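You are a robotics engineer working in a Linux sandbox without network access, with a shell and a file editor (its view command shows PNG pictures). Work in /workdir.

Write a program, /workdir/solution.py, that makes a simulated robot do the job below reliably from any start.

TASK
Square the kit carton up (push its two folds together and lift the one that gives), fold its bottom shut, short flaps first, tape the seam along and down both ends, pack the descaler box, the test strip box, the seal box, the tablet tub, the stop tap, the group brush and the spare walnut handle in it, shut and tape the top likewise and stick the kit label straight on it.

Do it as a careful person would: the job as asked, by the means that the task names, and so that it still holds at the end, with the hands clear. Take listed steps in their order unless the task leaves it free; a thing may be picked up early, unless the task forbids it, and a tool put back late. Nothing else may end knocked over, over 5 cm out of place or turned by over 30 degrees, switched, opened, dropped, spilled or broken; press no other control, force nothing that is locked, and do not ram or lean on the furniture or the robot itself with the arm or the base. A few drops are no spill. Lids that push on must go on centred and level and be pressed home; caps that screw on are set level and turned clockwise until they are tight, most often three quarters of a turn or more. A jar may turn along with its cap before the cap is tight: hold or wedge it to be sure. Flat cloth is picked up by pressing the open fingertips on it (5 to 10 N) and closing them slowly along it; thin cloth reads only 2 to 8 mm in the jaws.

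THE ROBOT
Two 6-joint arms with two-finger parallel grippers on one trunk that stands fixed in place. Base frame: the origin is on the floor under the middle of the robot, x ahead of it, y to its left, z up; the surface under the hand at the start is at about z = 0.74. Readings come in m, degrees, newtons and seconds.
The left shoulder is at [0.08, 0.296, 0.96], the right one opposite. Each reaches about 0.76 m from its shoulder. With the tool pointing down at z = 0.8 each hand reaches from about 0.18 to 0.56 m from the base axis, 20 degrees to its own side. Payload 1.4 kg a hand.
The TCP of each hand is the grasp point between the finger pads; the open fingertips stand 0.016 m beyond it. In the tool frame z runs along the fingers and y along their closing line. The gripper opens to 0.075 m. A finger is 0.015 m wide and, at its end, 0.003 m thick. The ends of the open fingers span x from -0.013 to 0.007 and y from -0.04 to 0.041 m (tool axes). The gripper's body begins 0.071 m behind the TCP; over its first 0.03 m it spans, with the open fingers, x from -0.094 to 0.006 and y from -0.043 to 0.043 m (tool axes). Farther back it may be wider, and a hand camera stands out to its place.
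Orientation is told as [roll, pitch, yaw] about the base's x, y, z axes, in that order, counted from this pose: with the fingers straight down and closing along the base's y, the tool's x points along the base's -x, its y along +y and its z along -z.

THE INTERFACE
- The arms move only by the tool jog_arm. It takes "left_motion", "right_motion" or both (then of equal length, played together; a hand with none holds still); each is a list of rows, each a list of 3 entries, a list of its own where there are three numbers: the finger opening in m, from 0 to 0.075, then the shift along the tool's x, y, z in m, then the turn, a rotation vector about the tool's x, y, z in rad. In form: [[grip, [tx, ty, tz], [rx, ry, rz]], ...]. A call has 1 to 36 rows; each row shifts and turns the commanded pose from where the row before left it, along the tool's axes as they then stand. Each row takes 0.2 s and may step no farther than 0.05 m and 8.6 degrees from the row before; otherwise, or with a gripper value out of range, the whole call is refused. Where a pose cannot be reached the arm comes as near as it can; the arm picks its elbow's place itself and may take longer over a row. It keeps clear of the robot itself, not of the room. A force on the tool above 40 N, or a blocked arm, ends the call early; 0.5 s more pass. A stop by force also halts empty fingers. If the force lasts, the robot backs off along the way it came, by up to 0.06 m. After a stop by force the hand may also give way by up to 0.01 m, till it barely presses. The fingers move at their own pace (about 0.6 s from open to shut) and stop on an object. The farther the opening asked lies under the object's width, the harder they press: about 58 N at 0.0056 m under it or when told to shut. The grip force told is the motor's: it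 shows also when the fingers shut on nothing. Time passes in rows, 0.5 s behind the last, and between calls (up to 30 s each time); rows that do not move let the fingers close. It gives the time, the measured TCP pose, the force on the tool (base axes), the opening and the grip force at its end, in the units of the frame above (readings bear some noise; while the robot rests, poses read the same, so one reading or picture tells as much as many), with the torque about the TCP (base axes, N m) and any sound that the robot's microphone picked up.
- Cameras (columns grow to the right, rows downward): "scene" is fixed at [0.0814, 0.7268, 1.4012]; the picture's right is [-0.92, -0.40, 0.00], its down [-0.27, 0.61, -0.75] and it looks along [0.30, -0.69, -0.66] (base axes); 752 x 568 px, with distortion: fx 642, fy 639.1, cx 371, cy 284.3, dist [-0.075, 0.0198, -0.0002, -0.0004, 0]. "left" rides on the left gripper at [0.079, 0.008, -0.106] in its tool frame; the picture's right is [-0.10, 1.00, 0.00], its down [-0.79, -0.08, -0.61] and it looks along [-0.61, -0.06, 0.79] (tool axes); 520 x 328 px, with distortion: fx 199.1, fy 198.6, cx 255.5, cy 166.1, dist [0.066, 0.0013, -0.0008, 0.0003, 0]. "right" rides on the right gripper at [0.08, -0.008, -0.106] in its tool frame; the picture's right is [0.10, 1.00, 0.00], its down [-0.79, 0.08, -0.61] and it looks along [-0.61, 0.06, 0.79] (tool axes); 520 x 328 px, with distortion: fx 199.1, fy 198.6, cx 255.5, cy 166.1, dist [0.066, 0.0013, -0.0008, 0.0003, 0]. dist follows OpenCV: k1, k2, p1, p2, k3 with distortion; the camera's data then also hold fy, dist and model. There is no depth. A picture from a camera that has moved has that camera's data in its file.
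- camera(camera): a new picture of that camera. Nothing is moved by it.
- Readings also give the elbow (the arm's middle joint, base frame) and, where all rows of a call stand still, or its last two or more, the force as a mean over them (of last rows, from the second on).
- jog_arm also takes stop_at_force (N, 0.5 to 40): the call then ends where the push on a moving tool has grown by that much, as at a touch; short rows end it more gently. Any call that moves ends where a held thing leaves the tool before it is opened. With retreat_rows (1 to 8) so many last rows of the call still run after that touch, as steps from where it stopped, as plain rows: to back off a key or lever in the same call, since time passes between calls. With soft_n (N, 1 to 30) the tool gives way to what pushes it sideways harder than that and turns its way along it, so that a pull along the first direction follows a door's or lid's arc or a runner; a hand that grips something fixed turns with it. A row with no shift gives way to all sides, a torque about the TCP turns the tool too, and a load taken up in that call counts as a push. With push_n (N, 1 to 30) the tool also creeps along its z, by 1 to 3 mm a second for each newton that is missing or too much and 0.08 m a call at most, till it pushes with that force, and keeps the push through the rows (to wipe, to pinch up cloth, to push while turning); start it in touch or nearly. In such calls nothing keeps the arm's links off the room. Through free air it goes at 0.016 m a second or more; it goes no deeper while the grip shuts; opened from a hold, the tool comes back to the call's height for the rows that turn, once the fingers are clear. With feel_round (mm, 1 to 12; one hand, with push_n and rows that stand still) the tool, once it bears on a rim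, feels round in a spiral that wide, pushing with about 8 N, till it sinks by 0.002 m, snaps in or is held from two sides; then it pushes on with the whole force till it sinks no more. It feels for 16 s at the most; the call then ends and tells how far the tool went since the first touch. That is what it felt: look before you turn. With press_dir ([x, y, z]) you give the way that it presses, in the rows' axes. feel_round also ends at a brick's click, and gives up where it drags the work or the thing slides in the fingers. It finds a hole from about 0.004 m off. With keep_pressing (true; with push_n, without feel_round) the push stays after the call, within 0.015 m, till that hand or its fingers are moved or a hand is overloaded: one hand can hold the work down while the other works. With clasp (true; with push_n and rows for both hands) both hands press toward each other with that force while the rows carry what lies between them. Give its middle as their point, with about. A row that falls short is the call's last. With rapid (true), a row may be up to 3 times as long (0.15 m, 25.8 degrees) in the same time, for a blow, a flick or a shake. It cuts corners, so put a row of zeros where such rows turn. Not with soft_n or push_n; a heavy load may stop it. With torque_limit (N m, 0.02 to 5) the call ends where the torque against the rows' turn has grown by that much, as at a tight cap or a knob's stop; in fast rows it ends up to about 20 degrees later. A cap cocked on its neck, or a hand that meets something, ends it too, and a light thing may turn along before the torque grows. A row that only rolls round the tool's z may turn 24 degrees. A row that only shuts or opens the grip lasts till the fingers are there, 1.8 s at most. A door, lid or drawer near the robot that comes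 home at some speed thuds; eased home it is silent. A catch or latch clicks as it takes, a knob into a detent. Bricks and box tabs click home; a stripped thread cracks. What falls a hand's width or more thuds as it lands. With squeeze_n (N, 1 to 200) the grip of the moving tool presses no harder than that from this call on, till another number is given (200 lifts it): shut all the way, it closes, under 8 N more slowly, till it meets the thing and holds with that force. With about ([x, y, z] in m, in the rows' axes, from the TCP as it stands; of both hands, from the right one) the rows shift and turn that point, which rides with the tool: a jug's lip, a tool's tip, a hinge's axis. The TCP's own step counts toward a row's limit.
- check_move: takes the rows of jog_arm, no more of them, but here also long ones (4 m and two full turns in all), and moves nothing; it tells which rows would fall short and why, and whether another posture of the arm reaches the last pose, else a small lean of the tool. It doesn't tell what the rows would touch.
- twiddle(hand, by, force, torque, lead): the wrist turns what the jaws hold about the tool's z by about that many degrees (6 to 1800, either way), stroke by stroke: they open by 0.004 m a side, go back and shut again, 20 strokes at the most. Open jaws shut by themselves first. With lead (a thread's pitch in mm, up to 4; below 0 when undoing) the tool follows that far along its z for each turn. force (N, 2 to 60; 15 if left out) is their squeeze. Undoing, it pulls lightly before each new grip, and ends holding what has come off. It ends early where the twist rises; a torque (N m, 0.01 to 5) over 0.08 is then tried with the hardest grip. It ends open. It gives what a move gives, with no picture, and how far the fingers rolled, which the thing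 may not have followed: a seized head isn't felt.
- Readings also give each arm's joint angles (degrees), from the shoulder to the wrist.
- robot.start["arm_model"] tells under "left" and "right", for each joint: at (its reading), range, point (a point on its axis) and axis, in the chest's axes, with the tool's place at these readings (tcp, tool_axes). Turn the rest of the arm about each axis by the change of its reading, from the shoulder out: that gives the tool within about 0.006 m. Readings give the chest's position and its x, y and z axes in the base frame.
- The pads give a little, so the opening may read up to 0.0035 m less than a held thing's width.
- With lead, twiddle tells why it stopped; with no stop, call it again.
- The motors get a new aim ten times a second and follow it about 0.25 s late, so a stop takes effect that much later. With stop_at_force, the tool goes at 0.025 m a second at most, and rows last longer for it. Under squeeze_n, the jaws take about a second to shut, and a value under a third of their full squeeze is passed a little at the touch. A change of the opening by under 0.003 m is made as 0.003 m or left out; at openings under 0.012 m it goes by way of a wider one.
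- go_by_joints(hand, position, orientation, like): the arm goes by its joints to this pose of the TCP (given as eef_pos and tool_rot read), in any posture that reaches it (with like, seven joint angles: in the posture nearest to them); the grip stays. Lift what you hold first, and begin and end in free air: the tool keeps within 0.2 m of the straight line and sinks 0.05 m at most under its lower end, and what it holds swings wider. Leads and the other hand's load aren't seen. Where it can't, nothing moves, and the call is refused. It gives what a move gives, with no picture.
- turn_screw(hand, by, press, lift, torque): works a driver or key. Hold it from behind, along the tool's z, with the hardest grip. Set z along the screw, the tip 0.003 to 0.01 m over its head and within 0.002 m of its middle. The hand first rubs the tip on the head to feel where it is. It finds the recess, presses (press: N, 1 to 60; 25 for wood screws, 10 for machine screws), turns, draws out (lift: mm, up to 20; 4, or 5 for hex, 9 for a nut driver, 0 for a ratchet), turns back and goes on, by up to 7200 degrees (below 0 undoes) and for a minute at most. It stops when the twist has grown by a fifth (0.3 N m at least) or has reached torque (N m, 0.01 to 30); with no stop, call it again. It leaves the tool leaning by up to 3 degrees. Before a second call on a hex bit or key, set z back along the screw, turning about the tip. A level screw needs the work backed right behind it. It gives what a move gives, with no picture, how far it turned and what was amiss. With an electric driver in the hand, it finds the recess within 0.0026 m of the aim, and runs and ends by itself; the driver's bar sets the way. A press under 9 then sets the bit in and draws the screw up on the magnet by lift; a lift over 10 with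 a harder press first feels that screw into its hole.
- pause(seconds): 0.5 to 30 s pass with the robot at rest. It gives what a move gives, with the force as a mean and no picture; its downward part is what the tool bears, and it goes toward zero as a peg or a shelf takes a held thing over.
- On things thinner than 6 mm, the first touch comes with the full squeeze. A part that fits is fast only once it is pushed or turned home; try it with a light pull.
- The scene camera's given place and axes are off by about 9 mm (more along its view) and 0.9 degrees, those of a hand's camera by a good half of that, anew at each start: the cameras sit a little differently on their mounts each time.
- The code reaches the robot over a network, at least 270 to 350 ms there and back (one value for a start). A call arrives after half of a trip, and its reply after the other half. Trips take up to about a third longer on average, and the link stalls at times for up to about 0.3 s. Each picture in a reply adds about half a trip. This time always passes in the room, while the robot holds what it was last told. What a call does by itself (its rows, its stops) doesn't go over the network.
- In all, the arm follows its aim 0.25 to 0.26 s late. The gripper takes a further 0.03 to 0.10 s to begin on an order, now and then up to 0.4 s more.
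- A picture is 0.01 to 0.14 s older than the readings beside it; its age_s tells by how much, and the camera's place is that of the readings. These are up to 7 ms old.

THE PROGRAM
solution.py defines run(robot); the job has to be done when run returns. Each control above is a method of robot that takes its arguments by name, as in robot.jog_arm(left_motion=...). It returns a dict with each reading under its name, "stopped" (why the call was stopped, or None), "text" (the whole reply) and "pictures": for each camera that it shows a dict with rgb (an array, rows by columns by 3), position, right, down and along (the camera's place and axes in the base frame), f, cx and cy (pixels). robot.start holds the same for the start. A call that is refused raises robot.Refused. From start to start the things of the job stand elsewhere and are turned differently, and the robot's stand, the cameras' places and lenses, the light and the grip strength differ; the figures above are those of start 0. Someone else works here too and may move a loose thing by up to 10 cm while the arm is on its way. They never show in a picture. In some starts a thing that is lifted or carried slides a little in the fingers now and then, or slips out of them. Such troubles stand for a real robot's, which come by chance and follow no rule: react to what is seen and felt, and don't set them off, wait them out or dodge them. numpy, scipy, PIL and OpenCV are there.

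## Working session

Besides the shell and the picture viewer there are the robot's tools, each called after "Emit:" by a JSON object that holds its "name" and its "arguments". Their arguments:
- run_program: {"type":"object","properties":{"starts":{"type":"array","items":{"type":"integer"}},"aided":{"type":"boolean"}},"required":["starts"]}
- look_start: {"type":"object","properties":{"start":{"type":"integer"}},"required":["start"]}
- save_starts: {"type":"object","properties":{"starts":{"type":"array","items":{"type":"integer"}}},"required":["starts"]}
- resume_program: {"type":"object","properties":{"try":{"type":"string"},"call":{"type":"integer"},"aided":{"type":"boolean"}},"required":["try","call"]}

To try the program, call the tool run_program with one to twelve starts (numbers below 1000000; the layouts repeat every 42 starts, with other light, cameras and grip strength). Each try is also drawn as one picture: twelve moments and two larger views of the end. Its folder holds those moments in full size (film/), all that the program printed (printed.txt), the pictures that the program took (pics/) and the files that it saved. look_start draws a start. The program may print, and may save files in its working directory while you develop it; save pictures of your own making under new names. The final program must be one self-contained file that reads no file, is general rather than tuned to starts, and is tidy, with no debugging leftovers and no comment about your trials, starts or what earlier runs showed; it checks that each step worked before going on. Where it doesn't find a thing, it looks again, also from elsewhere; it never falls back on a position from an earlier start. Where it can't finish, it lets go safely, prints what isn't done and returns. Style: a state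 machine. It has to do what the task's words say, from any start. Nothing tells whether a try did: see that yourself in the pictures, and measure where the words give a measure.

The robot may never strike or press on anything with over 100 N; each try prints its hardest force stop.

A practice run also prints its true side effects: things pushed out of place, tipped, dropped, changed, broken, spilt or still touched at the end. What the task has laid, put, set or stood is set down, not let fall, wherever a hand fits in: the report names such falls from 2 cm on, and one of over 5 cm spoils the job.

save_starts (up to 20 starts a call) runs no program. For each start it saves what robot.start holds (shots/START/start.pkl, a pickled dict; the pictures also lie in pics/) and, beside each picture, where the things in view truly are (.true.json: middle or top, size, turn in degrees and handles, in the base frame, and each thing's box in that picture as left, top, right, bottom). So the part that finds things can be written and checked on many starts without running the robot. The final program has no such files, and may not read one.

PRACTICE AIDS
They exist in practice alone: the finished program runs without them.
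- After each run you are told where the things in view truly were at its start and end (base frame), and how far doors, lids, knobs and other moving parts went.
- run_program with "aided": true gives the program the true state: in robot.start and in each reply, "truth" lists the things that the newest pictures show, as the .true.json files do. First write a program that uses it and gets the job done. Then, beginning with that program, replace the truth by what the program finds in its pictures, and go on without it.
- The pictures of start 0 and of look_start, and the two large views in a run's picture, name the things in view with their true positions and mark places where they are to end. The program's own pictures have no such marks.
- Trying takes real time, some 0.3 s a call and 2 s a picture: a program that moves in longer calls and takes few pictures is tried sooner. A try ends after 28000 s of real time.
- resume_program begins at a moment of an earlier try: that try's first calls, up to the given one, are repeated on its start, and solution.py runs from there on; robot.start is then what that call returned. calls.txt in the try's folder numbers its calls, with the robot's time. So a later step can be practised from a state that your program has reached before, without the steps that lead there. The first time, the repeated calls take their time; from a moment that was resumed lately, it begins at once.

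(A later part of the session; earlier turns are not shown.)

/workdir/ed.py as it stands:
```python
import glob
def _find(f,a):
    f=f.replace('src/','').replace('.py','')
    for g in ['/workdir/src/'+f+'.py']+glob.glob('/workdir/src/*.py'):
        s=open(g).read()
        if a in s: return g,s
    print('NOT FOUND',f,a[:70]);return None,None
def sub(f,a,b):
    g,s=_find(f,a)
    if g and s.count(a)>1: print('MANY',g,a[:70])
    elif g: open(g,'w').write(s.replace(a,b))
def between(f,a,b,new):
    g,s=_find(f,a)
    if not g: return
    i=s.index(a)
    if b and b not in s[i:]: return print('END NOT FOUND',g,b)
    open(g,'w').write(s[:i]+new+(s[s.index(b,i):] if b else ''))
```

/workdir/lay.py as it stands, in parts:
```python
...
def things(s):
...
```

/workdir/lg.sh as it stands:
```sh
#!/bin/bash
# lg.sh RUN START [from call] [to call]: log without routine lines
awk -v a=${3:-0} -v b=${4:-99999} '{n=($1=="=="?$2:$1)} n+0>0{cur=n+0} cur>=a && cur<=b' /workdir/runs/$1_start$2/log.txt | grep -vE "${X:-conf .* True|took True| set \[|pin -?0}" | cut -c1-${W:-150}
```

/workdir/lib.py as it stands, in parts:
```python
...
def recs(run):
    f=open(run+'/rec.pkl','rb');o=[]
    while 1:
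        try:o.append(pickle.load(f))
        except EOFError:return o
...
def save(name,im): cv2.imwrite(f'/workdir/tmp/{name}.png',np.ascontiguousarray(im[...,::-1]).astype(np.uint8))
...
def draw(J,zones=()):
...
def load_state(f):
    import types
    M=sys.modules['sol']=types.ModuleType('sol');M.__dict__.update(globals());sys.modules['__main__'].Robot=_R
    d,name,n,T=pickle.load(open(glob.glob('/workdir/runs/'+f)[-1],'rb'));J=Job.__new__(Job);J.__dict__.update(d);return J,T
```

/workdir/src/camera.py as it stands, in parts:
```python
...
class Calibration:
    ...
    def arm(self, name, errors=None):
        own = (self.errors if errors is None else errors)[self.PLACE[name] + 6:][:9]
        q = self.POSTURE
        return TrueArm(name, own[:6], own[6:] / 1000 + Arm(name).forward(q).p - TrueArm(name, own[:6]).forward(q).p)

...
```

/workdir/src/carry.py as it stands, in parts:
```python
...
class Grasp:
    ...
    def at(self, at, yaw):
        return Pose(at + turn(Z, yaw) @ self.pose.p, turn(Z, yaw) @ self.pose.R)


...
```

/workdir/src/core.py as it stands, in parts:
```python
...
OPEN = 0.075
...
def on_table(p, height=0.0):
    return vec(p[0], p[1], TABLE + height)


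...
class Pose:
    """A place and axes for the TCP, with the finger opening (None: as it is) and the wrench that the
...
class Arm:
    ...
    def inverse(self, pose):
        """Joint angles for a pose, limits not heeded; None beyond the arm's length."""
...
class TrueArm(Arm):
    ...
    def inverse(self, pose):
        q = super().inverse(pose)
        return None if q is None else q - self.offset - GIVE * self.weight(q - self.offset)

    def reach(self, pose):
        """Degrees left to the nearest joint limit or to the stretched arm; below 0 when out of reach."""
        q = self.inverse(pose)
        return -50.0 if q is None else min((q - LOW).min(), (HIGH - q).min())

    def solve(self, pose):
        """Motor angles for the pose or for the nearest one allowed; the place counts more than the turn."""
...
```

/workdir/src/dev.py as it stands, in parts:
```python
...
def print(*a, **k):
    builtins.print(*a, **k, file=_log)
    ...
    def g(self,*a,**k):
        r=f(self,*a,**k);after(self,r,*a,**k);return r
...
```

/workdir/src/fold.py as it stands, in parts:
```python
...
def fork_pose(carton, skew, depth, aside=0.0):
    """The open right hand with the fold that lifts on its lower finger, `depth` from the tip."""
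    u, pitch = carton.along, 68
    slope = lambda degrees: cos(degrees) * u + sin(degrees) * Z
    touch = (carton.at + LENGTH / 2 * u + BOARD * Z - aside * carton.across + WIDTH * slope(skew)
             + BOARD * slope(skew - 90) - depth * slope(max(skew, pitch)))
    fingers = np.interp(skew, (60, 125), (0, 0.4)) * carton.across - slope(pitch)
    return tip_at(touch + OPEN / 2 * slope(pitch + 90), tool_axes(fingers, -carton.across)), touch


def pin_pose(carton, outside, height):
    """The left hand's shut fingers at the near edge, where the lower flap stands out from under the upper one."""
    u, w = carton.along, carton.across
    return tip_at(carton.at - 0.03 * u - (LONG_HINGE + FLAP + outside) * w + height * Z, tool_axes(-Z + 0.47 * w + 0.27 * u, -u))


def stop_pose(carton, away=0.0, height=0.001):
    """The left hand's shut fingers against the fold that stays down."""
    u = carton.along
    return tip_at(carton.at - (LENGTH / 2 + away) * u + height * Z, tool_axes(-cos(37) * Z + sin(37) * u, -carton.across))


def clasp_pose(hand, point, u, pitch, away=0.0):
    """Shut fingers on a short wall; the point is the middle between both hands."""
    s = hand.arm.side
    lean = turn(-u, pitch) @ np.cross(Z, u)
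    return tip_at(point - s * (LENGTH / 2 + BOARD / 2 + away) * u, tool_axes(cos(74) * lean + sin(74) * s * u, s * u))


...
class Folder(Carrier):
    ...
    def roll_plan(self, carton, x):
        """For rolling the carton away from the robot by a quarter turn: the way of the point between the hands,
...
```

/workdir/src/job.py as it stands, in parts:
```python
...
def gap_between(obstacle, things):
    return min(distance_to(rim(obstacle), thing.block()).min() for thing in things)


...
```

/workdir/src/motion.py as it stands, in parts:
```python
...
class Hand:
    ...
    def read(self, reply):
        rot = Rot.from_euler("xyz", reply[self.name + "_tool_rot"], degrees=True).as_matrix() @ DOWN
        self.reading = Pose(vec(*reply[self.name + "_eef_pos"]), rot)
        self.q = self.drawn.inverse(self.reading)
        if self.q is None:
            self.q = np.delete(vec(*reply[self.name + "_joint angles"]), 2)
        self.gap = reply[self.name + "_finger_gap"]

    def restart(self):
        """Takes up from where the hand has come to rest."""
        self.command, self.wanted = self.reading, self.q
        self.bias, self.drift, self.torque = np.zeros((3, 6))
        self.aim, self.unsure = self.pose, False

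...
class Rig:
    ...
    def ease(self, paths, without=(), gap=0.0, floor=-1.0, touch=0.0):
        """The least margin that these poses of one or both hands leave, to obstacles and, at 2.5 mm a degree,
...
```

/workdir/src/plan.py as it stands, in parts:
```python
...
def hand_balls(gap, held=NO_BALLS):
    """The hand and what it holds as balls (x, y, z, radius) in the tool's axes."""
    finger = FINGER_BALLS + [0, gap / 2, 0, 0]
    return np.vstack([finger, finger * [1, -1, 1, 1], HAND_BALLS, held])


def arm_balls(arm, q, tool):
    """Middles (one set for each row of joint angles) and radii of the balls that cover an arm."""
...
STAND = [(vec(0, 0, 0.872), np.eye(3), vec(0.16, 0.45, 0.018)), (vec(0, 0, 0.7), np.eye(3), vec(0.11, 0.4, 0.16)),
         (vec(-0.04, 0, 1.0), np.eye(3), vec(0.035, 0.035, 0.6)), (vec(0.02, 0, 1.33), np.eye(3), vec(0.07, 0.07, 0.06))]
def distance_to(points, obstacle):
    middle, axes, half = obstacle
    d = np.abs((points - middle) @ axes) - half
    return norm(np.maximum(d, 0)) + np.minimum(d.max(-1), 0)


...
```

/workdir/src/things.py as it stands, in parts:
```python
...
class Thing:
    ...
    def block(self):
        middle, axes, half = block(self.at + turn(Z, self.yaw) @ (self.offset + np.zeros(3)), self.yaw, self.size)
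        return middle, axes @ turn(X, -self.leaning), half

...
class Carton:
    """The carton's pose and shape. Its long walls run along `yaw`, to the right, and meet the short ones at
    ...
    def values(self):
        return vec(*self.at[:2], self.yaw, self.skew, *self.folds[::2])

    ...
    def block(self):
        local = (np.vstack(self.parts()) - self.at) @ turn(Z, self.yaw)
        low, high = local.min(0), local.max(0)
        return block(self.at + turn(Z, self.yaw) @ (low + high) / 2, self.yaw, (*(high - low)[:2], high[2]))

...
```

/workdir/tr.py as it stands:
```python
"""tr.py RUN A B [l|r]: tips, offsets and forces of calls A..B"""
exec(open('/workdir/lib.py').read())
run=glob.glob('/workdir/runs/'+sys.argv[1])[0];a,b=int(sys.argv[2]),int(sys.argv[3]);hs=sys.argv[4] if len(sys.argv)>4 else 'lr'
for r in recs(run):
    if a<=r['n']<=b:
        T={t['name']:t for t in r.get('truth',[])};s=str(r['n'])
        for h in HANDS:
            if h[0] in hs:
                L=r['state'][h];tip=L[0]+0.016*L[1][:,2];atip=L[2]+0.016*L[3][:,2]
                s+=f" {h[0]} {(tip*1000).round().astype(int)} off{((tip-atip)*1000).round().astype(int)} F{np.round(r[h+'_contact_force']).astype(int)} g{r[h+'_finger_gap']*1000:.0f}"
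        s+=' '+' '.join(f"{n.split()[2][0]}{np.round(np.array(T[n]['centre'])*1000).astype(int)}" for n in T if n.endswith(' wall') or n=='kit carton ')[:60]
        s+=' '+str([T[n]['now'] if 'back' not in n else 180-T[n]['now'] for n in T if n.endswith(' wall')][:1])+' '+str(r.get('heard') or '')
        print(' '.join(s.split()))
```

```bash
cd /workdir && X='conf .* True|took True| set \[' W=130 ./lg.sh 085 12 190 372 | grep -v '^!!' | cut -c1-110; grep -h "^edges" runs/085_start*/log.txt | cut -c1-120
```

```text
== 191 325s place_flat
197 SEE q0.94 n3 393 -21 y-107 s1 f0/0 err [-2  1 -2] max 4 y-107 t0 th=2 
207 352s slide  y-102 t0 th=2 
== 207 352s place_flat
213 SEE q0.95 n3 393 -5 y-102 s1 f0/0 err [-2  1 -2] max 4 y-102 t0 th=2 
== 213 359s loosen
223 pin 0.016 h45.5 off [ 4 -1 45]
230 pin -0.009 h30.9 off [-14  16 -16]
237 pin -0.013 h48.8 off [-3  1  1]
243 411s break_open  y-102 t0 th=2 
251 SEE q0.88 n3 393 -5 y-102 s1 f0/0 err [-1  1 -2] max 3 y-102 t0 th=2 
== 251 420s square
266 459s push_square  y-101 t0 th=2 
== 266 459s place_flat
272 SEE q0.94 n3 384 -32 y-101 s1 f0/0 err [-4  1 -2] max 5 y-101 t0 th=2 
284 488s slide  y-100 t0 th=2 
== 284 488s place_flat
290 SEE q0.94 n3 394 -9 y-100 s1 f0/0 err [-3  1 -2] max 4 y-100 t0 th=2 
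== 290 495s loosen
300 pin 0.016 h44.8 off [ 5 -1 44]
307 pin -0.009 h28.6 off [-16  15 -18]
314 pin -0.013 h48.2 off [-1  1  1]
320 545s break_open  y-100 t0 th=2 
328 SEE q0.88 n3 394 -9 y-100 s1 f0/0 err [-3  1 -2] max 4 y-100 t0 th=2 
== 328 554s square
343 592s push_square  y-99 t0 th=2 
== 343 592s place_flat
351 SEE q0.94 n3 384 -37 y-98 s1 f0/0 err [-3  2 -2] max 5 y-99 t0 th=2 
364 625s slide  y-103 t0 th=2 
== 364 625s place_flat
370 SEE q0.94 n3 394 -3 y-103 s1 f0/0 err [-3  1 -2] max 4 y-103 t0 th=2 
== 370 632s loosen
edges (array([ 0.18, -0.8 ]), array([0.86, 0.49])) bench [  0.44   0.1  -90.  ] 363 -75 y-90 s1 f0/0 err [-3  0 -2] max 
edges (array([ 0.275, -0.69 ]), array([0.955, 0.6  ])) bench [  0.45   0.   -90.  ] 435 7 y-86 s1 f0/0 err [-1  1 -2] ma
edges (array([ 0.18, -0.65]), array([0.86, 0.64])) bench [   0.39    0.   -102.  ] 393 -23 y-107 s1 f0/0 err [-3 -1 -3] 
edges (array([ 0.28 , -0.705]), array([0.96 , 0.585])) bench [  0.45   0.   -90.  ] [  0.417   0.034 -61.5     1.      0
edges (array([ 0.15 , -0.755]), array([0.83 , 0.535])) bench [  0.43   0.14 -90.  ] 317 -35 y-80 s1 f0/0 err [-2 -1 -3] 
edges (array([ 0.28, -0.75]), array([0.96, 0.54])) bench [  0.44   0.   -96.  ] 461 -28 y-88 s1 f0/0 err [ 0 -1 -3] max 
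edges (array([ 0.23, -0.75]), array([0.91, 0.54])) bench [  0.44   0.   -96.  ] 335 -32 y-90 s1 f0/0 err [-5 -1 -2] max 
edges (array([ 0.18, -0.85]), array([0.86, 0.44])) bench [  0.44   0.06 -96.  ] 336 -160 y-80 s1 f0/0 err [-4 -2 -2] max
edges (array([ 0.275, -0.7  ]), array([0.955, 0.59 ])) bench [  0.45   0.   -90.  ] 465 27 y-90 s1 f0/0 err [ 0  2 -2] m
edges (array([ 0.23 , -0.755]), array([0.91 , 0.535])) bench [  0.44   0.1  -90.  ] 418 -71 y-87 s1 f0/0 err [-2  0 -2] 
edges (array([ 0.18, -0.75]), array([0.86, 0.54])) bench [   0.44   -0.02 -102.  ] 308 -34 y-94 s1 f0/0 err [-7  0 -2] m
edges (array([ 0.135, -0.75 ]), array([0.815, 0.54 ])) bench [  0.43   0.12 -90.  ] 312 -25 y-90 s1 f0/0 err [-3  0 -2] 
```

```bash
cd /workdir && X='conf .* True|took True| set \[' W=130 ./lg.sh 085 16 290 512 | grep -v '^!!' | cut -c1-90 | head -50; X='conf .* True|took True| set \[' ./lg.sh 085 8 298 381 | grep pin; cat > tmp/bn.py <<'E'
exec(open('/workdir/lib.py').read())
for s in sys.argv[1:]:
    J,T=load_state(f'085_start{s}/state_101*');b=J.bench
    W=['carton',J.gun,*J.items]
    print(s,b.values[:3],'label',J.label.at[:2],round(J.label.yaw),'leaf',J.leaflet.at[:2],round(J.leaflet.yaw),'pin %.0f %.0f stop %.0f'%tuple(1000*J.ease({J.left:[p]},W) for p in (pin_pose(b,.016,.001),pin_pose(b,-.01,.004),stop_pose(b,.018))),'fork %.0f %.0f'%tuple(1000*J.ease({J.right:[fork_pose(b,k,.01)[0]]},W) for k in (2,136)),'gaps %.0f %.0f'%tuple(1000*gap_between(b.block(),[t]) for t in (J.label,J.leaflet)))
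E
python3 tmp/bn.py 4 5 7 8 10 11 12 13 16 44 45 48
```

```text
== 294 486s place_flat
300 SEE q0.94 n3 318 -32 y-81 s1 f0/0 err [-2  1 -2] max 4 y-81 t0 th=2 
315 519s slide  y-88 t0 th=2 
== 315 519s place_flat
321 SEE q0.92 n3 432 127 y-88 s1 f0/0 err [-1  1 -2] max 4 th=2 
== 321 526s loosen
326 pin 0.016 h2.0 off [-1  0  1]
333 pin -0.009 h5.0 off [0 0 1]
339 560s break_open  th=2 
345 SEE q0.92 n3 437 126 y-90 s1 f0/0 err [-1  1 -2] max 3 th=2 
== 345 566s square
357 601s push_square  th=2 
== 357 601s place_flat
363 SEE q0.91 n3 433 112 y-90 s1 f0/0 err [-3  0 -2] max 4 y-89 t0 th=2 
372 625s slide  y-90 t0 th=2 
== 372 625s place_flat
378 SEE q0.93 n3 438 140 y-91 s1 f0/0 err [-1  0 -2] max 3 th=2 
== 378 631s loosen
385 pin 0.016 h1.9 off [ 0 -1  1]
392 pin -0.009 h4.9 off [ 0 -1  1]
398 668s break_open  th=2 
404 SEE q0.93 n3 445 138 y-92 s1 f0/0 err [-1  1 -2] max 3 th=2 
== 404 674s square
Trouble in square: the move was stopped: stopped in row 6 (right hand): the force on the t
== 409 687s recover
419 SEE q0.92 n3 438 116 y-91 s1 f0/0 err [-1  1 -2] max 3 y-91 t0 th=2 
== 419 699s place_flat
425 SEE q0.91 n3 439 115 y-91 s1 f0/0 err [-1  0 -2] max 3 th=2 
434 721s slide  th=2 
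== 434 721s place_flat
440 SEE q0.92 n3 439 154 y-91 s1 f0/0 err [-1  1 -2] max 3 th=2 
== 440 727s loosen
448 pin 0.016 h2.5 off [ 1 -3  1]
455 pin -0.009 h2.3 off [-4 -1 -3]
462 pin -0.013 h3.4 off [-2 -2 -2]
468 776s break_open  th=2 
474 SEE q0.93 n3 450 151 y-94 s1 f0/0 err [-1  1 -2] max 3 th=2 
== 474 782s square
Trouble in square: the move was stopped: stopped in row 3 (right hand): the force on the t
== 481 796s recover
491 SEE q0.93 n3 447 134 y-94 s1 f0/0 err [-2  1 -2] max 4 y-94 t0 th=2 
== 491 809s place_flat
497 SEE q0.92 n3 447 134 y-94 s1 f0/0 err [-2  1 -2] max 4 y-94 t0 th=2 
505 830s slide  y-90 t0 th=2 
== 505 830s place_flat
511 SEE q0.92 n3 438 141 y-90 s1 f0/0 err [ 0  0 -2] max 3 th=2 
== 511 835s loosen
305 pin 0.016 h3.9 off [ 2 -2  3]
312 pin -0.009 h3.8 off [-4  0 -2]
319 pin -0.013 h3.9 off [-3  0 -2]
326 pin -0.017 h3.6 off [-2  1 -3]
333 pin -0.021 h11.7 off [ 5 -3  5]
362 pin 0.016 h3.7 off [1 1 3]
369 pin -0.009 h5.9 off [2 1 0]
4 [  0.44   0.   -96.  ] label [ 0.677 -0.25 ] -68 leaf [0.902 0.036] -92 pin 14 25 stop 14 fork 31 40 gaps 42 201
5 [  0.44   0.1  -90.  ] label [ 0.6   -0.295] -90 leaf [0.752 0.146] -92 pin 10 25 stop 14 fork 15 40 gaps 45 68
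7 [   0.44   -0.02 -102.  ] label [ 0.638 -0.274] -74 leaf [0.802 0.081] -90 pin 20 25 stop 14 fork 31 40 gaps 27 99
8 [  0.43   0.12 -90.  ] label [ 0.542 -0.249] -91 leaf [0.724 0.056] -90 pin 1 25 stop 14 fork -6 40 gaps 18 57
10 [  0.44   0.1  -90.  ] label [ 0.591 -0.298] -89 leaf [0.773 0.003] -90 pin 10 25 stop 14 fork 12 40 gaps 48 92
11 [  0.45   0.   -90.  ] label [ 0.691 -0.198] -89 leaf [0.879 0.104] -90 pin 19 25 stop 14 fork 31 40 gaps 41 180
12 [   0.39    0.   -102.  ] label [ 0.593 -0.196] -76 leaf [0.792 0.2  ] -87 pin -20 -1 stop 14 fork 31 40 gaps 20 140
13 [  0.45   0.   -90.  ] label [ 0.744 -0.191] -86 leaf [0.887 0.113] -93 pin 19 25 stop 14 fork 31 40 gaps 91 177
16 [  0.43   0.14 -90.  ] label [ 0.527 -0.234] -91 leaf [0.738 0.065] -84 pin 1 25 stop 14 fork -6 40 gaps 23 49
44 [  0.44   0.   -96.  ] label [ 0.656 -0.271] -70 leaf [0.837 0.104] -88 pin 14 25 stop 14 fork 31 40 gaps 24 140
45 [  0.44   0.06 -96.  ] label [ 0.563 -0.341] -116 leaf [0.776 0.074] -97 pin 14 25 stop 14 fork 27 40 gaps 18 88
48 [  0.45   0.   -90.  ] label [ 0.688 -0.198] -89 leaf [0.874 0.114] -89 pin 19 25 stop 14 fork 31 40 gaps 39 175
```

```bash
cd /workdir && python3 tr.py 085_start16 322 339 lr | cut -c1-140 | awk 'NR<5||NR>10'; python3 tr.py 085_start8 369 375 lr | cut -c1-140;  python3 tr.py 085_start16 404 409 lr | cut -c1-140; grep -A3 -E "^== (321|404) " runs/085_start16/log.txt | cut -c1-200; python3 - <<'E'
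exec(open('/workdir/lib.py').read())
J,T=load_state('085_start16/state_321*');b=J.carton
for k in (2,20,60,136):
    p=fork_pose(b,k,.007,0.04)[0];q=J.right.arm.inverse(p);m,r=arm_balls(J.right.arm,q,hand_balls(OPEN))
    D=[(distance_to(m[0],o)-r) for o in [J.label.block(),J.leaflet.block()]+STAND]
    print(k,p.tip,q.round(),J.right.arm.reach(p),[(int(d.min()*1000),int(d.argmin())) for d in D])
E
```

```text
322 l [278 154 780] off[0 1 0] F[ 1 -3 0] g64 r [ 289 -103 958] off[1 0 0] F[0 0 0] g75 l[432 161 749] b[438 -44 752] [2.0]
323 l [277 154 780] off[-1 1 0] F[-1 3 0] g34 r [ 400 -142 804] off[1 0 0] F[-2 0 1] g75 r[439 -79 745] b[438 -44 752] l[432 161 749] [2.0]
324 l [277 154 752] off[-1 1 0] F[-1 0 -3] g0 r [ 400 -142 777] off[ 1 -1 23] F[-5 -1 15] g74 r[439 -79 745] b[438 -44 752] l[432 161 749] [
325 l [278 154 742] off[0 1 1] F[-2 1 6] g0 r [ 400 -142 777] off[ 1 -1 24] F[-4 -1 13] g74 r[439 -79 745] b[438 -44 752] l[432 161 749] [2.
332 l [302 154 745] off[-1 0 0] F[-2 2 2] g0 r [ 401 -142 777] off[ 2 -1 23] F[-5 0 15] g74 r[438 -80 745] b[438 -45 752] l[437 160 749] [2.
333 l [303 154 745] off[-1 0 0] F[-4 1 9] g0 r [ 401 -142 777] off[ 2 -1 23] F[-4 -1 14] g74 r[438 -80 745] b[438 -45 752] l[437 160 749] [2
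334 l [303 154 745] off[-1 0 1] F[-2 0 10] g0 r [ 403 -130 778] off[ 5 -4 25] F[ 1 -7 11] g75 r[438 -80 745] b[438 -45 752] l[437 160 749] [
335 l [303 154 745] off[-1 0 1] F[-3 2 11] g0 r [385 -78 848] off[-13 18 8] F[ 0 0 -2] g75 b[438 -45 752] r[438 -80 745] l[437 160 749] [2.0
336 l [303 154 745] off[-1 0 1] F[-3 1 10] g0 r [384 -23 894] off[-12 18 7] F[-2 -1 -1] g75 l[437 160 749] b[438 -45 752] r[438 -80 745] [2.
337 l [303 154 745] off[-1 0 1] F[-3 1 10] g0 r [ 397 -121 780] off[-2 3 2] F[0 0 2] g75 r[438 -80 745] b[438 -45 752] l[437 160 749] [2.0]
338 l [303 154 745] off[-1 0 1] F[-3 1 10] g0 r [ 400 -154 838] off[1 1 0] F[4 1 0] g75 r[438 -80 745] l[437 160 749] b[438 -45 752] [2.0]
339 l [289 153 800] off[0 0 0] F[ 2 0 -1] g0 r [ 400 -153 838] off[1 1 1] F[ 2 1 -1] g75 r[438 -81 745] b[438 -45 752] l[437 160 749] [2.0]
369 l [312 156 746] off[2 1 0] F[0 0 7] g0 r [ 389 -145 754] off[-1 -1 1] F[-1 0 1] g75 b[435 -48 752] l[452 156 749] [2.0]
370 l [312 157 746] off[3 1 0] F[-1 0 7] g0 r [ 386 -127 757] off[-5 2 3] F[-2 -5 -1] g75 b[435 -47 752] l[452 157 749] [2.0]
371 l [312 157 746] off[2 2 0] F[-2 0 9] g0 r [ 387 -102 841] off[-4 -3 0] F[ 2 -3 -1] g75 b[436 -21 837] l[452 171 791] [32.099999999999994
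372 l [312 157 746] off[3 2 0] F[-1 0 8] g0 r [387 -41 888] off[-6 3 1] F[-1 -4 1] g75 b[440 38 893] l[454 201 819] [59.900000000000006]
373 l [312 157 746] off[3 2 0] F[-2 1 8] g0 r [ 390 -125 778] off[-1 2 1] F[0 0 1] g75 b[436 -41 789] l[452 161 767] [14.800000000000011]
374 l [312 157 746] off[3 2 0] F[-1 1 8] g0 r [ 389 -159 837] off[-1 -1 0] F[4 0 0] g75 l[452 161 767] b[436 -41 789] [14.8]
375 l [297 154 802] off[ 2 -2 2] F[-1 2 -1] g0 r [ 389 -159 837] off[-1 -1 0] F[ 0 0 -1] g75 b[436 -41 789] l[453 161 767] [14.5999999999999
404 l [296 213 971] off[ 0 -1 1] F[ 0 0 -1] g75 r [ 294 -103 970] off[-2 -1 0] F[ 0 -1 0] g75 r[438 -69 745] b[439 -33 752] l[448 172 749] [
405 l [452 274 790] off[ 2 -2 0] F[4 1 0] g57 r [ 294 -103 970] off[-2 -1 0] F[0 0 0] g75 l[448 172 749] r[438 -69 745] [2.0]
406 l [452 276 789] off[ 1 0 -1] F[-6 -2 1] g24 r [ 436 -140 801] off[ 2 -1 1] F[-4 -2 0] g75 r[438 -69 745] l[448 172 749] b[439 -33 752] [
407 l [450 275 744] off[ 0 -1 1] F[-5 -2 2] g0 r [ 438 -139 795] off[ 4 0 45] F[-5 -3 21] g74 r[438 -69 745] l[448 172 749] b[439 -33 752] [
408 l [451 257 741] off[ 1 -1 0] F[2 4 1] g0 r [ 432 -127 789] off[ -3 -13 39] F[-6 -7 16] g75 r[438 -69 745] l[448 172 749] b[439 -33 752] 
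409 l [440 240 742] off[-10 -18 1] F[0 0 1] g0 r [ 438 -103 784] off[ 3 11 35] F[2 1 0] g75 r[436 -90 745] b[436 -55 752] l[440 150 749] [2.
== 321 526s loosen
326 pin 0.016 h2.0 off [-1  0  1]
333 pin -0.009 h5.0 off [0 0 1]
339 560s break_open  th=2 
--
== 404 674s square
Trouble in square: the move was stopped: stopped in row 6 (right hand): the force on the tool passed its limit at 63 N (the readings are from after the stop); the commanded pose is now the measured on
== 409 687s recover
419 SEE q0.92 n3 438 116 y-91 s1 f0/0 err [-1  1 -2] max 3 y-91 t0 th=2 
2 [ 0.399 -0.127  0.753] [15. 43. 99. 33. 68. 15.] 55.08308399458872 [(-13, 19), (193, 20), (87, 0), (117, 0), (231, 0), (207, 3)]
20 [ 0.398 -0.118  0.806] [16. 37. 96. 42. 68. 17.] 46.19019557465222 [(21, 19), (214, 20), (92, 0), (122, 0), (228, 0), (188, 3)]
60 [ 0.396 -0.045  0.897] [26. 34. 79. 58. 69. 27.] 29.64854103557267 [(118, 17), (247, 20), (94, 0), (124, 0), (217, 0), (157, 3)]
136 [0.391 0.155 0.874] [51. 45. 68. 38. 93. 54.] 43.60777253406019 [(266, 19), (263, 19), (85, 0), (115, 0), (161, 3), (111, 3)]
```

```bash
cd /workdir
cat > tmp/bn2.py <<'E'
exec(open('/workdir/lib.py').read())
J,T=load_state(f'085_start{sys.argv[1]}/state_101*');W=['carton',J.gun,*J.items];L,R=J.left,J.right
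for x,y,yaw in eval(sys.argv[2]):
    b=Carton(on_table((x,y)),yaw);cl=J.roll_plan(replace(b,skew=90.),0.38)[0][:9:4]
    e=lambda h,P,gap=0:' '.join('%3.0f'%(1000*J.ease({h:[p]},W,gap=gap)) for p in P)
    print(x,y,yaw,'pin',e(L,(pin_pose(b,.03,.02),pin_pose(b,.016,.001))),'stop',e(L,[stop_pose(b,.018),stop_pose(b,.1,.14)]),'fork',e(R,[fork_pose(b,2,.007,.04)[0]+.015*b.along,fork_pose(b,8,.01)[0]+.025*b.along,fork_pose(b,136,.034)[0]],OPEN),'clasp',e(L,[clasp_pose(L,*a) for a in cl]),e(R,[clasp_pose(R,*a) for a in cl]),'gaps %.0f %.0f'%tuple(1000*gap_between(b.block(),[t]) for t in (J.label,J.leaflet)))
E
python3 tmp/bn2.py 16 '[(.43,.14,-90),(.44,.14,-96),(.44,.14,-102),(.44,.1,-108),(.44,.18,-96),(.44,.2,-90),(.44,.22,-90),(.43,.18,-102)]'; python3 tmp/bn2.py 12 '[(.39,0,-102),(.44,.1,-96),(.44,.1,-102),(.44,.14,-96),(.44,.06,-108),(.44,.18,-90),(.43,.04,-108),(.42,0,-114)]'
```

```text
0.43 0.14 -90 pin   2   1 stop  14  11 fork  -3 -17  40 clasp  15  36  40  12  -3 -12 gaps 23 49
0.44 0.14 -96 pin  13  14 stop  14 -28 fork   9 -15  40 clasp -12   9  21   4 -16 -29 gaps 12 31
0.44 0.14 -102 pin  17  20 stop  14 -125 fork  19  19  40 clasp -52 -23  -3  -9 -26 -44 gaps 2 23
0.44 0.1 -108 pin  22  22 stop  14 -125 fork  19  34  40 clasp -69 -32  -7 -34 -29 -47 gaps -20 22
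0.44 0.18 -96 pin  12  14 stop  14 -125 fork  18 -12  25 clasp -43 -18   0  -1 -23 -41 gaps 52 32
0.44 0.2 -90 pin  10  10 stop  14 -28 fork  17   9 -125 clasp -24  -3  12   4 -16 -32 gaps 83 40
0.44 0.22 -90 pin   7  10 stop  14 -50 fork  19  29 -125 clasp -38 -15   2   2 -19 -38 gaps 103 41
0.43 0.18 -102 pin   7  11 stop  14 -125 fork  19  26  40 clasp -73 -42 -18  -8 -32 -54 gaps 42 30
0.39 0 -102 pin -33 -20 stop  14  34 fork  18  34  40 clasp  19  28  36 -31  26  28 gaps 20 140
0.44 0.1 -96 pin  13  14 stop  14  -1 fork  19  34  40 clasp  17  35  40  13   3  -5 gaps -25 98
0.44 0.1 -102 pin  17  20 stop  14 -125 fork  19  34  40 clasp -16   7  21 -10  -9 -23 gaps -6 90
0.44 0.14 -96 pin  13  14 stop  14 -22 fork  19  34  40 clasp  -9  12  23  12  -7 -20 gaps -17 96
0.44 0.06 -108 pin  22  22 stop  14 -125 fork  19  34  40 clasp -30  -1  16 -36 -12 -25 gaps 3 85
0.44 0.18 -90 pin  10  10 stop  14 -10 fork  19   1  13 clasp  -5  14  25  16  -3 -17 gaps 27 104
0.43 0.04 -108 pin  12  20 stop  14 -125 fork  19  34  40 clasp  -3  20  30 -43  -7 -18 gaps 8 95
0.42 0 -114 pin  10  21 stop  14 -125 fork  -7  27  40 clasp -16  13  27 -78  -8 -18 gaps 16 101
```

```bash
cd /workdir && python3 - <<'E'
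from ed import *
sub('fold','fingers = np.interp(skew, (60, 125), (0, 0.4)) * carton.across - slope(pitch)','fingers = np.interp(skew, (60, 125), (0.3, 0.4)) * carton.across - slope(pitch)')
E
python3 tmp/bn2.py 16 '[(.43,.14,-90),(.44,.14,-90),(.44,.12,-92),(.44,.14,-96),(.44,.14,-102),(.44,.1,-96)]'; python3 tmp/bn2.py 8 '[(.43,.12,-90),(.44,.12,-90),(.44,.1,-94)]'; python3 - <<'E'
exec(open('/workdir/lib.py').read())
sys.path.insert(0,'/workdir');from lay import things
for s in range(20):
    T=things(s);g=lambda n:(np.round(T[n]['centre'][:2],3),round(T[n]['yaw'])) if n in T else None
    print(s,g('kit label'),g('leaflet'),[ (k,np.round(T[k]['centre'][:2],2)) for k in T if k in ('descaler box','test strip box','seal box','tablet tub','stop tap','group brush','spare walnut handle') and T[k]['centre'][0]>0.62])
E
```

```text
0.43 0.14 -90 pin   2   1 stop  14  11 fork  20  -5  40 clasp  15  36  40  12  -3 -12 gaps 23 49
0.44 0.14 -90 pin  10  10 stop  14   7 fork  10  -6  40 clasp  16  36  40  13  -2 -11 gaps 23 40
0.44 0.12 -92 pin  10  11 stop  14   7 fork  22  -5  40 clasp  18  34  40  13  -2  -9 gaps 1 39
0.44 0.14 -96 pin  13  14 stop  14 -28 fork  22  12  40 clasp -12   9  21   4 -16 -29 gaps 12 31
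0.44 0.14 -102 pin  17  20 stop  14 -125 fork  22  37  40 clasp -52 -23  -3  -9 -26 -44 gaps 2 23
0.44 0.1 -96 pin  13  14 stop  14  -5 fork  22  11  40 clasp  17  34  40  10  -6 -14 gaps -28 35
0.43 0.12 -90 pin   2   1 stop  14  22 fork  22   2  40 clasp  19  29  36   7  -7 -13 gaps 18 57
0.44 0.12 -90 pin  10  10 stop  14  18 fork  22  -4  40 clasp  19  29  35   8  -6 -12 gaps 18 48
0.44 0.1 -94 pin  11  12 stop  14   8 fork  22  14  40 clasp  19  29  36   5 -10 -17 gaps -10 41
0 (array([ 0.622, -0.262]), -102) None []
1 (array([ 0.681, -0.22 ]), -67) None [('descaler box', array([0.67, 0.22])), ('spare walnut handle', array([ 0.64, -0.07]))]
2 (array([ 0.664, -0.272]), -71) (array([0.842, 0.12 ]), -87) [('group brush', array([0.62, 0.28])), ('spare walnut handle', array([0.65, 0.05]))]
3 (array([ 0.566, -0.343]), -116) None []
4 (array([ 0.681, -0.254]), -68) None [('tablet tub', array([0.63, 0.32])), ('stop tap', array([ 0.69, -0.06])), ('spare walnut handle', array([0.69, 0.12]))]
5 (array([ 0.605, -0.296]), -90) None [('spare walnut handle', array([ 0.66, -0.13]))]
6 (array([ 0.695, -0.2  ]), -90) None [('descaler box', array([0.63, 0.29])), ('group brush', array([0.68, 0.19])), ('spare walnut handle', array([ 0.71, -0.05]))]
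7 (array([ 0.642, -0.277]), -76) None [('spare walnut handle', array([0.62, 0.06]))]
8 (array([ 0.545, -0.25 ]), -90) (array([0.729, 0.06 ]), -90) []
9 (array([ 0.67 , -0.294]), -120) None []
10 (array([ 0.595, -0.3  ]), -90) None []
11 (array([ 0.695, -0.2  ]), -90) None [('spare walnut handle', array([0.67, 0.13]))]
12 (array([ 0.596, -0.195]), -75) None []
13 (array([ 0.753, -0.19 ]), -86) None [('seal box', array([0.71, 0.14])), ('stop tap', array([0.62, 0.2 ])), ('group brush', array([0.65, 0.39])), ('spare walnut handle', array([0.69, 0.02]))]
14 (array([ 0.645, -0.25 ]), -90) (array([0.829, 0.06 ]), -90) [('descaler box', array([0.63, 0.17])), ('group brush', array([0.64, 0.07])), ('spare walnut handle', array([ 0.64, -0.1 ]))]
15 (array([ 0.678, -0.277]), -103) None [('group brush', array([0.68, 0.02]))]
16 (array([ 0.531, -0.234]), -91) (array([0.743, 0.067]), -84) []
17 (array([ 0.595, -0.35 ]), -90) None []
18 (array([ 0.63 , -0.268]), -75) None []
19 (array([ 0.645, -0.2  ]), -90) None [('spare walnut handle', array([0.68, 0.06]))]
```

```bash
cd /workdir && X=zzz W=110 ./lg.sh 085 48 160 200 | head -24; python3 tr.py 085_start48 186 192 r | cut -c1-80;  X=zzz W=110 ./lg.sh 085 11 150 300 | grep -v '^!!' | grep -E "handle|took False|Trouble" | head -20; python3 - <<'E'
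exec(open('/workdir/lib.py').read())
ims=[]
for s in (48,13,11,4):
    J,T=load_state(f'085_start{s}/state_101*');ims.append(draw(J,J.keep_out[:0]))
    print(s,[(t.name[-6:],t.at[:2].round(2).tolist(),round(t.yaw)) for t in J.items if t.at[0]>0.62])
save('e',np.vstack([np.hstack(ims[:2]),np.hstack(ims[2:])]))
E
```

```text
161 took True l z[ 0.  0. -1.] tw0 gap49
166 set [0.32 0.44] -3,-1,0 
169 conf stop tap True q0.80 v1.0 -2,2,2
177 took True l z[ 0.5 -0.  -0.9] tw0 gap24
183 set [0.43 0.45] -2,2,1 
186 conf nut handle True q0.62 v1.0 3,2,1
Trouble in clear: the move was stopped: stopped in row 1 (right hand): the arm was blocked; the commanded pose
== 191 312s recover
200 SEE q0.92 n3 462 29 y-91 s1 f0/0 err [-1  4 -2] max 5 y-91 t0 th=2 
== 200 326s clear
186 r [655 -35 813] off[-2 2 -2] F[0 0 1] g52 l[465 60 749] b[ 465 -145 752] [2.
187 r [668 -34 787] off[-2 0 -5] F[-3 -2 1] g52 l[465 60 749] b[ 465 -145 752] [
188 r [669 -34 788] off[-1 0 -5] F[-4 -1 0] g52 l[465 60 749] b[ 465 -145 752] [
189 r [671 -34 792] off[0 1 0] F[ 9 4 -2] g52 l[465 60 749] b[ 465 -145 752] [2.
190 r [685 -38 745] off[ -4 -5 -11] F[ 6 4 -3] g52 l[465 60 749] [2.0]
191 r [684 -37 742] off[ -5 -4 -14] F[-1 0 0] g52 l[465 60 749] [2.0]
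192 r [680 -39 730] off[ -4 -2 -12] F[ 5 2 -2] g52 b[ 465 -145 752] l[465 60 749
197 conf nut handle True q0.49 v0.9 2,7,-5
210 spot nut handle True q0.53 v2.0 -1,3,0
210 took False l z[-0.6  0.2 -0.8] tw-33 gap75
213 conf nut handle True q0.56 v0.9 7,4,-4
226 spot nut handle True q0.54 v1.9 1,2,-1
226 took False l z[-0.6  0.2 -0.8] tw-33 gap75
229 conf nut handle True q0.63 v0.9 12,2,-4
239 spot nut handle True q0.58 v1.9 0,3,-1
239 took False l z[-0.7  0.  -0.7] tw-33 gap75
242 conf nut handle True q0.62 v0.9 11,2,-3
254 spot nut handle True q0.58 v1.9 2,3,-1
254 took False l z[-0.7  0.  -0.7] tw-33 gap75
257 conf nut handle True q0.61 v0.9 11,3,-2
267 spot nut handle True q0.58 v1.9 2,3,-1
267 took False l z[-0.8 -0.2 -0.6] tw-33 gap75
Trouble in clear: the spare walnut handle could not be picked up
279 conf nut handle True q0.67 v0.9 1,3,-4
290 spot nut handle True q0.58 v1.9 1,3,-0
290 took False l z[-0.8  0.  -0.6] tw-33 gap75
293 conf nut handle True q0.66 v0.9 3,3,-5
48 [('er box', [0.62, 0.3], 162), (' brush', [0.68, 0.19], 169), ('handle', [0.71, -0.04], -14)]
13 [('al box', [0.7, 0.14], 74), ('op tap', [0.62, 0.2], 76), (' brush', [0.65, 0.39], 176), ('handle', [0.69, 0.02], -35)]
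11 []
4 [('et tub', [0.62, 0.32], 0), ('op tap', [0.69, -0.06], 89), ('handle', [0.69, 0.12], 169)]
```

View /workdir/tmp/e.png

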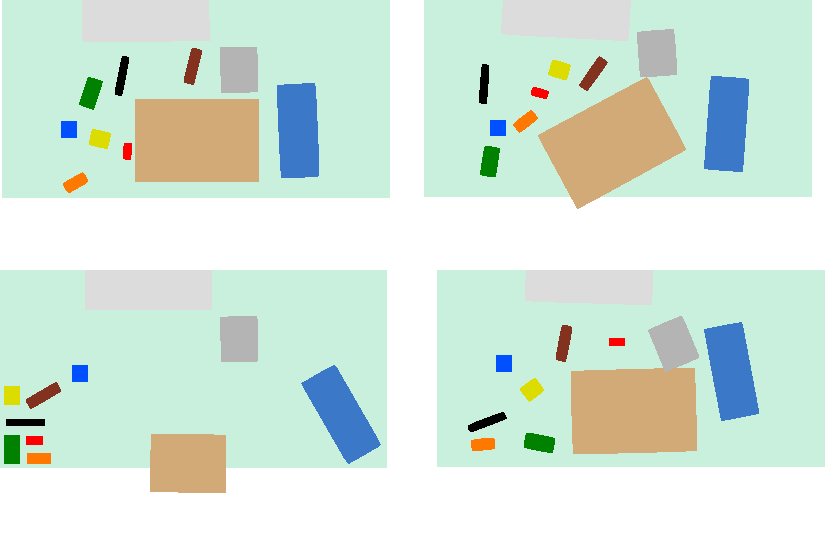

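```bash
cd /workdir && sed -n 75,241p src/core.py; python3 - <<'E'
exec(open('/workdir/lib.py').read())
J,T=load_state('085_start48/state_200_*');h=J.right
for r in recs('/workdir/runs/085_start48'):
    if 184<=r['n']<=192:
        p,R,ap,aR,tq=r['state']['right'];print(r['n'],np.array(r['right_joint angles']),h.arm.solve(Pose(ap,aR)).round(1),h.arm.solve(Pose(p,R)).round(1),R[:,2].round(2))
E
```

```text
def tool_axes(z, x):
    """Tool frame with the fingers along z and its x as near to the given x as can be."""
    z = unit(z)
    x = unit(x - np.dot(x, z) * z)
    return np.column_stack([x, np.cross(z, x), z])


@dataclass(frozen=True, eq=False)
class Pose:
    """A place and axes for the TCP, with the finger opening (None: as it is) and the wrench that the
    hand is to exert there (force, and torque about the TCP)."""
    p: np.ndarray
    R: np.ndarray
    grip: float = None
    wrench: np.ndarray = 0.0

    def __add__(self, shift):
        return replace(self, p=self.p + shift)

    def __sub__(self, shift):
        return self + -shift

    def ahead(self, distance):
        return self + distance * self.R[:, 2]

    def opened(self, gap):
        return replace(self, grip=gap)

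    def pushing(self, force, at=None):
        at = self.tip if at is None else at
        return replace(self, wrench=self.wrench + np.r_[force, np.cross(at - self.p, force)])

    def slack(self):
        return Pose(self.p, self.R)

    @property
    def tip(self):
        return self.p + FINGERTIP * self.R[:, 2]


def tip_at(tip, R):
    return Pose(tip - FINGERTIP * R[:, 2], R)


def line(a, b, step=0.03, turn_step=7.0, count=None):
    """Poses from a (left out) to b on a straight line."""
    rv = rotvec(a.R.T @ b.R)
    n = count or int(np.ceil(max(norm(b.p - a.p) / step, np.degrees(norm(rv)) / turn_step, 1)))
    return [Pose(a.p + k * (b.p - a.p), a.R @ Rot.from_rotvec(k * rv).as_matrix(), b.grip,
                 a.wrench + k * (b.wrench - a.wrench)) for k in np.arange(1, n + 1) / n]


# ---------------------------------------------------------------- arm kinematics

UPPER, FORE, FORE_BEND, LINK = 0.264, np.hypot(0.245, 0.06), np.arctan2(0.06, 0.245), 0.0743
WRIST_TO_TCP = vec(0.044, 0, 0.166)
LOW, HIGH = vec(-148, -88, 24, -88, 2, -118), vec(173, 118, 175, 88, 178, 118)
STIFFNESS = np.radians(vec(80, 80, 80, 10, 10, 10))     # of the motors, N m per degree
GIVE = vec(0, 0.055, 0.02, 0.35, 1.05, 0.8)             # behind the motors, degrees per N m
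FRICTION = vec(0.11, 0.31, 0.25, 0.35, 0.25, 0.2)       # degrees that a joint stays behind


class Arm:
    """Kinematics of an arm as drawn. Joint angles are in degrees, one set or rows of them."""

    def __init__(self, hand):
        self.side = SIDE[hand]
        self.base = vec(0.06, 0.3 * self.side, 0.96)

    def chain(self, q):
        """The TCP's place and axes, and a point on each joint's axis with that axis."""
        s = self.side
        a = np.radians(q).T[..., None]
        out = np.cos(a[0]) * X - s * np.sin(a[0]) * Y
        normal = s * np.sin(a[0]) * X + np.cos(a[0]) * Y
        way = lambda t: np.sin(t) * out + np.cos(t) * Z
        shoulder = self.base + 0.02 * out
        elbow = shoulder + UPPER * way(a[1])
        knuckle = elbow + FORE * way(a[1] + a[2] - FORE_BEND)
        pitch = a[1] + a[2] + a[3]
        link, x0 = way(pitch), way(pitch + np.pi / 2)
        wrist = knuckle + LINK * link
        swing = s * (a[4] - np.pi / 2)
        z = np.cos(swing) * link + np.sin(swing) * normal
        y0 = np.cos(swing) * normal - np.sin(swing) * link
        x = np.cos(a[5]) * x0 - s * np.sin(a[5]) * y0
        y = np.cos(a[5]) * y0 + s * np.sin(a[5]) * x0
        R = np.stack([x, y, z], -1)
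        points = np.stack([self.base + 0 * out, shoulder, elbow, knuckle, wrist, wrist], -2)
        axes = np.stack([0 * out - s * Z, normal, normal, normal, -s * x0, -s * z], -2)
        return wrist + R @ WRIST_TO_TCP, R, points, axes

    def forward(self, q):
        return Pose(*self.chain(q)[:2])

    def inverse(self, pose):
        """Joint angles for a pose, limits not heeded; None beyond the arm's length."""
        s, R = self.side, pose.R
        w = pose.p - R @ WRIST_TO_TCP - self.base
        out = heading(bearing(w))
        z = R[:, 2]
        swing = np.arcsin(np.clip(z[1] * out[0] - z[0] * out[1], -1, 1))
        pitch = np.arctan2(z @ out, z[2]) % (2 * np.pi)
        r = w @ out - 0.02 - LINK * np.sin(pitch)
        h = w[2] - LINK * np.cos(pitch)
        c = (r * r + h * h - UPPER ** 2 - FORE ** 2) / (2 * UPPER * FORE)
        if abs(c) > 1:
            return None
        bend = np.arccos(c)
        lift = np.arctan2(r, h) - np.arctan2(FORE * np.sin(bend), UPPER + FORE * np.cos(bend))
        elbow = bend + FORE_BEND
        x0 = np.cos(pitch) * out - np.sin(pitch) * Z
        roll = np.arctan2(s * (R[:, 1] @ x0), R[:, 0] @ x0)
        return vec(-s * bearing(w), np.degrees(lift), np.degrees(elbow), wrap(np.degrees(pitch - lift - elbow)),
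                   90 + s * np.degrees(swing), np.degrees(roll))

    def jacobian(self, q):
        """Shift of the TCP and turn of the tool per radian, a row for each joint."""
        p, _, points, axes = self.chain(q)
        return np.hstack([np.cross(axes, p - points), axes])

    def weight(self, q):
        """The torque of the arm's own weight on each joint."""
        p, R, points, axes = Arm.chain(self, q)
        middles = np.stack([points[..., 1:3, :].mean(-2), points[..., 2:4, :].mean(-2), points[..., 3, :],
                            points[..., 4, :], p + R @ vec(-0.035, 0, -0.11)], -2)
        borne = np.triu(np.ones((6, 6)))[:, 1:] * vec(11.8, 8.3, 4.4, 3.4, 8.8)
        levers = borne @ middles - borne.sum(1)[:, None] * points
        return axes[..., 1] * levers[..., 0] - axes[..., 0] * levers[..., 1]


class TrueArm(Arm):
    """The arm as it really moves for given motor angles: its joints are offset and sag, its foot is shifted."""

    def __init__(self, hand, offset=0.0, shift=0.0):
        super().__init__(hand)
        self.base = self.base + shift
        self.offset = offset

    def chain(self, q):
        return super().chain(q + self.offset + GIVE * self.weight(q))

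    def inverse(self, pose):
        q = super().inverse(pose)
        return None if q is None else q - self.offset - GIVE * self.weight(q - self.offset)

    def reach(self, pose):
        """Degrees left to the nearest joint limit or to the stretched arm; below 0 when out of reach."""
        q = self.inverse(pose)
        return -50.0 if q is None else min((q - LOW).min(), (HIGH - q).min())

    def solve(self, pose):
        """Motor angles for the pose or for the nearest one allowed; the place counts more than the turn."""
        q, inward = self.inverse(pose), pose
        if q is not None and (q > LOW + 1).all() and (q < HIGH - 1).all():
            return q
        while q is None:
            inward = inward + 0.02 * unit(self.base - inward.p + pose.R @ WRIST_TO_TCP)
            q = self.inverse(inward)

        def miss(q):
            got = self.forward(q)
            return np.r_[(got.p - pose.p) * 10, rotvec(got.R @ pose.R.T)]
        return least_squares(miss, np.clip(q, LOW + 1.01, HIGH - 1.01), bounds=(LOW + 1, HIGH - 1), xtol=1e-5).x


184 [ 24.4  64.2   0.   55.2  14.5 101.7  26.5] [ 24.2  64.1  54.9  14.9 101.7  26.4] [ 24.4  64.2  55.2  14.6 101.6  26.6] [ 0.78  0.13 -0.61]
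185 [ 24.4  64.2   0.   55.2  14.5 101.7  26.5] [ 24.2  64.1  54.9  14.9 101.7  26.4] [ 24.4  64.2  55.3  14.6 101.6  26.6] [ 0.78  0.13 -0.61]
186 [ 24.4  64.2   0.   55.2  14.5 101.7  26.5] [ 24.2  64.1  54.9  14.9 101.7  26.4] [ 24.4  64.2  55.3  14.6 101.6  26.6] [ 0.78  0.13 -0.61]
187 [ 24.4  72.    0.   45.1  18.  103.6  27.9] [ 24.3  71.4  45.7  17.1 103.4  27.8] [ 24.4  72.2  44.7  18.3 103.6  28. ] [ 0.78  0.09 -0.62]
188 [ 24.4  71.9   0.   45.6  16.9 103.5  27.8] [ 24.3  71.4  45.7  17.1 103.4  27.8] [ 24.4  71.8  45.8  16.8 103.5  27.8] [ 0.78  0.09 -0.61]
189 [ 24.4  71.6   0.   45.5  16.9 103.6  27.8] [ 24.3  71.4  45.7  17.1 103.4  27.8] [ 24.4  71.7  45.4  17.  103.6  27.9] [ 0.79  0.09 -0.61]
190 [ 23.4  86.9   0.   23.7  25.2 102.7  27.4] [ 23.7  85.6  25.   23.3 103.   27.4] [ 23.4  86.3  25.   24.3 102.6  27.3] [ 0.77  0.09 -0.63]
191 [ 23.5  87.1   0.   24.2  24.3 102.8  27.4] [ 23.7  85.6  25.   23.3 103.   27.4] [ 23.5  86.7  25.   23.8 102.9  27.4] [ 0.77  0.09 -0.63]
192 [ 23.5  89.    0.   21.9  26.1 102.8  27.4] [ 23.5  86.7  25.   23.8 102.9  27.4] [ 23.5  87.6  25.   24.1 102.8  27.3] [ 0.76  0.08 -0.65]
```

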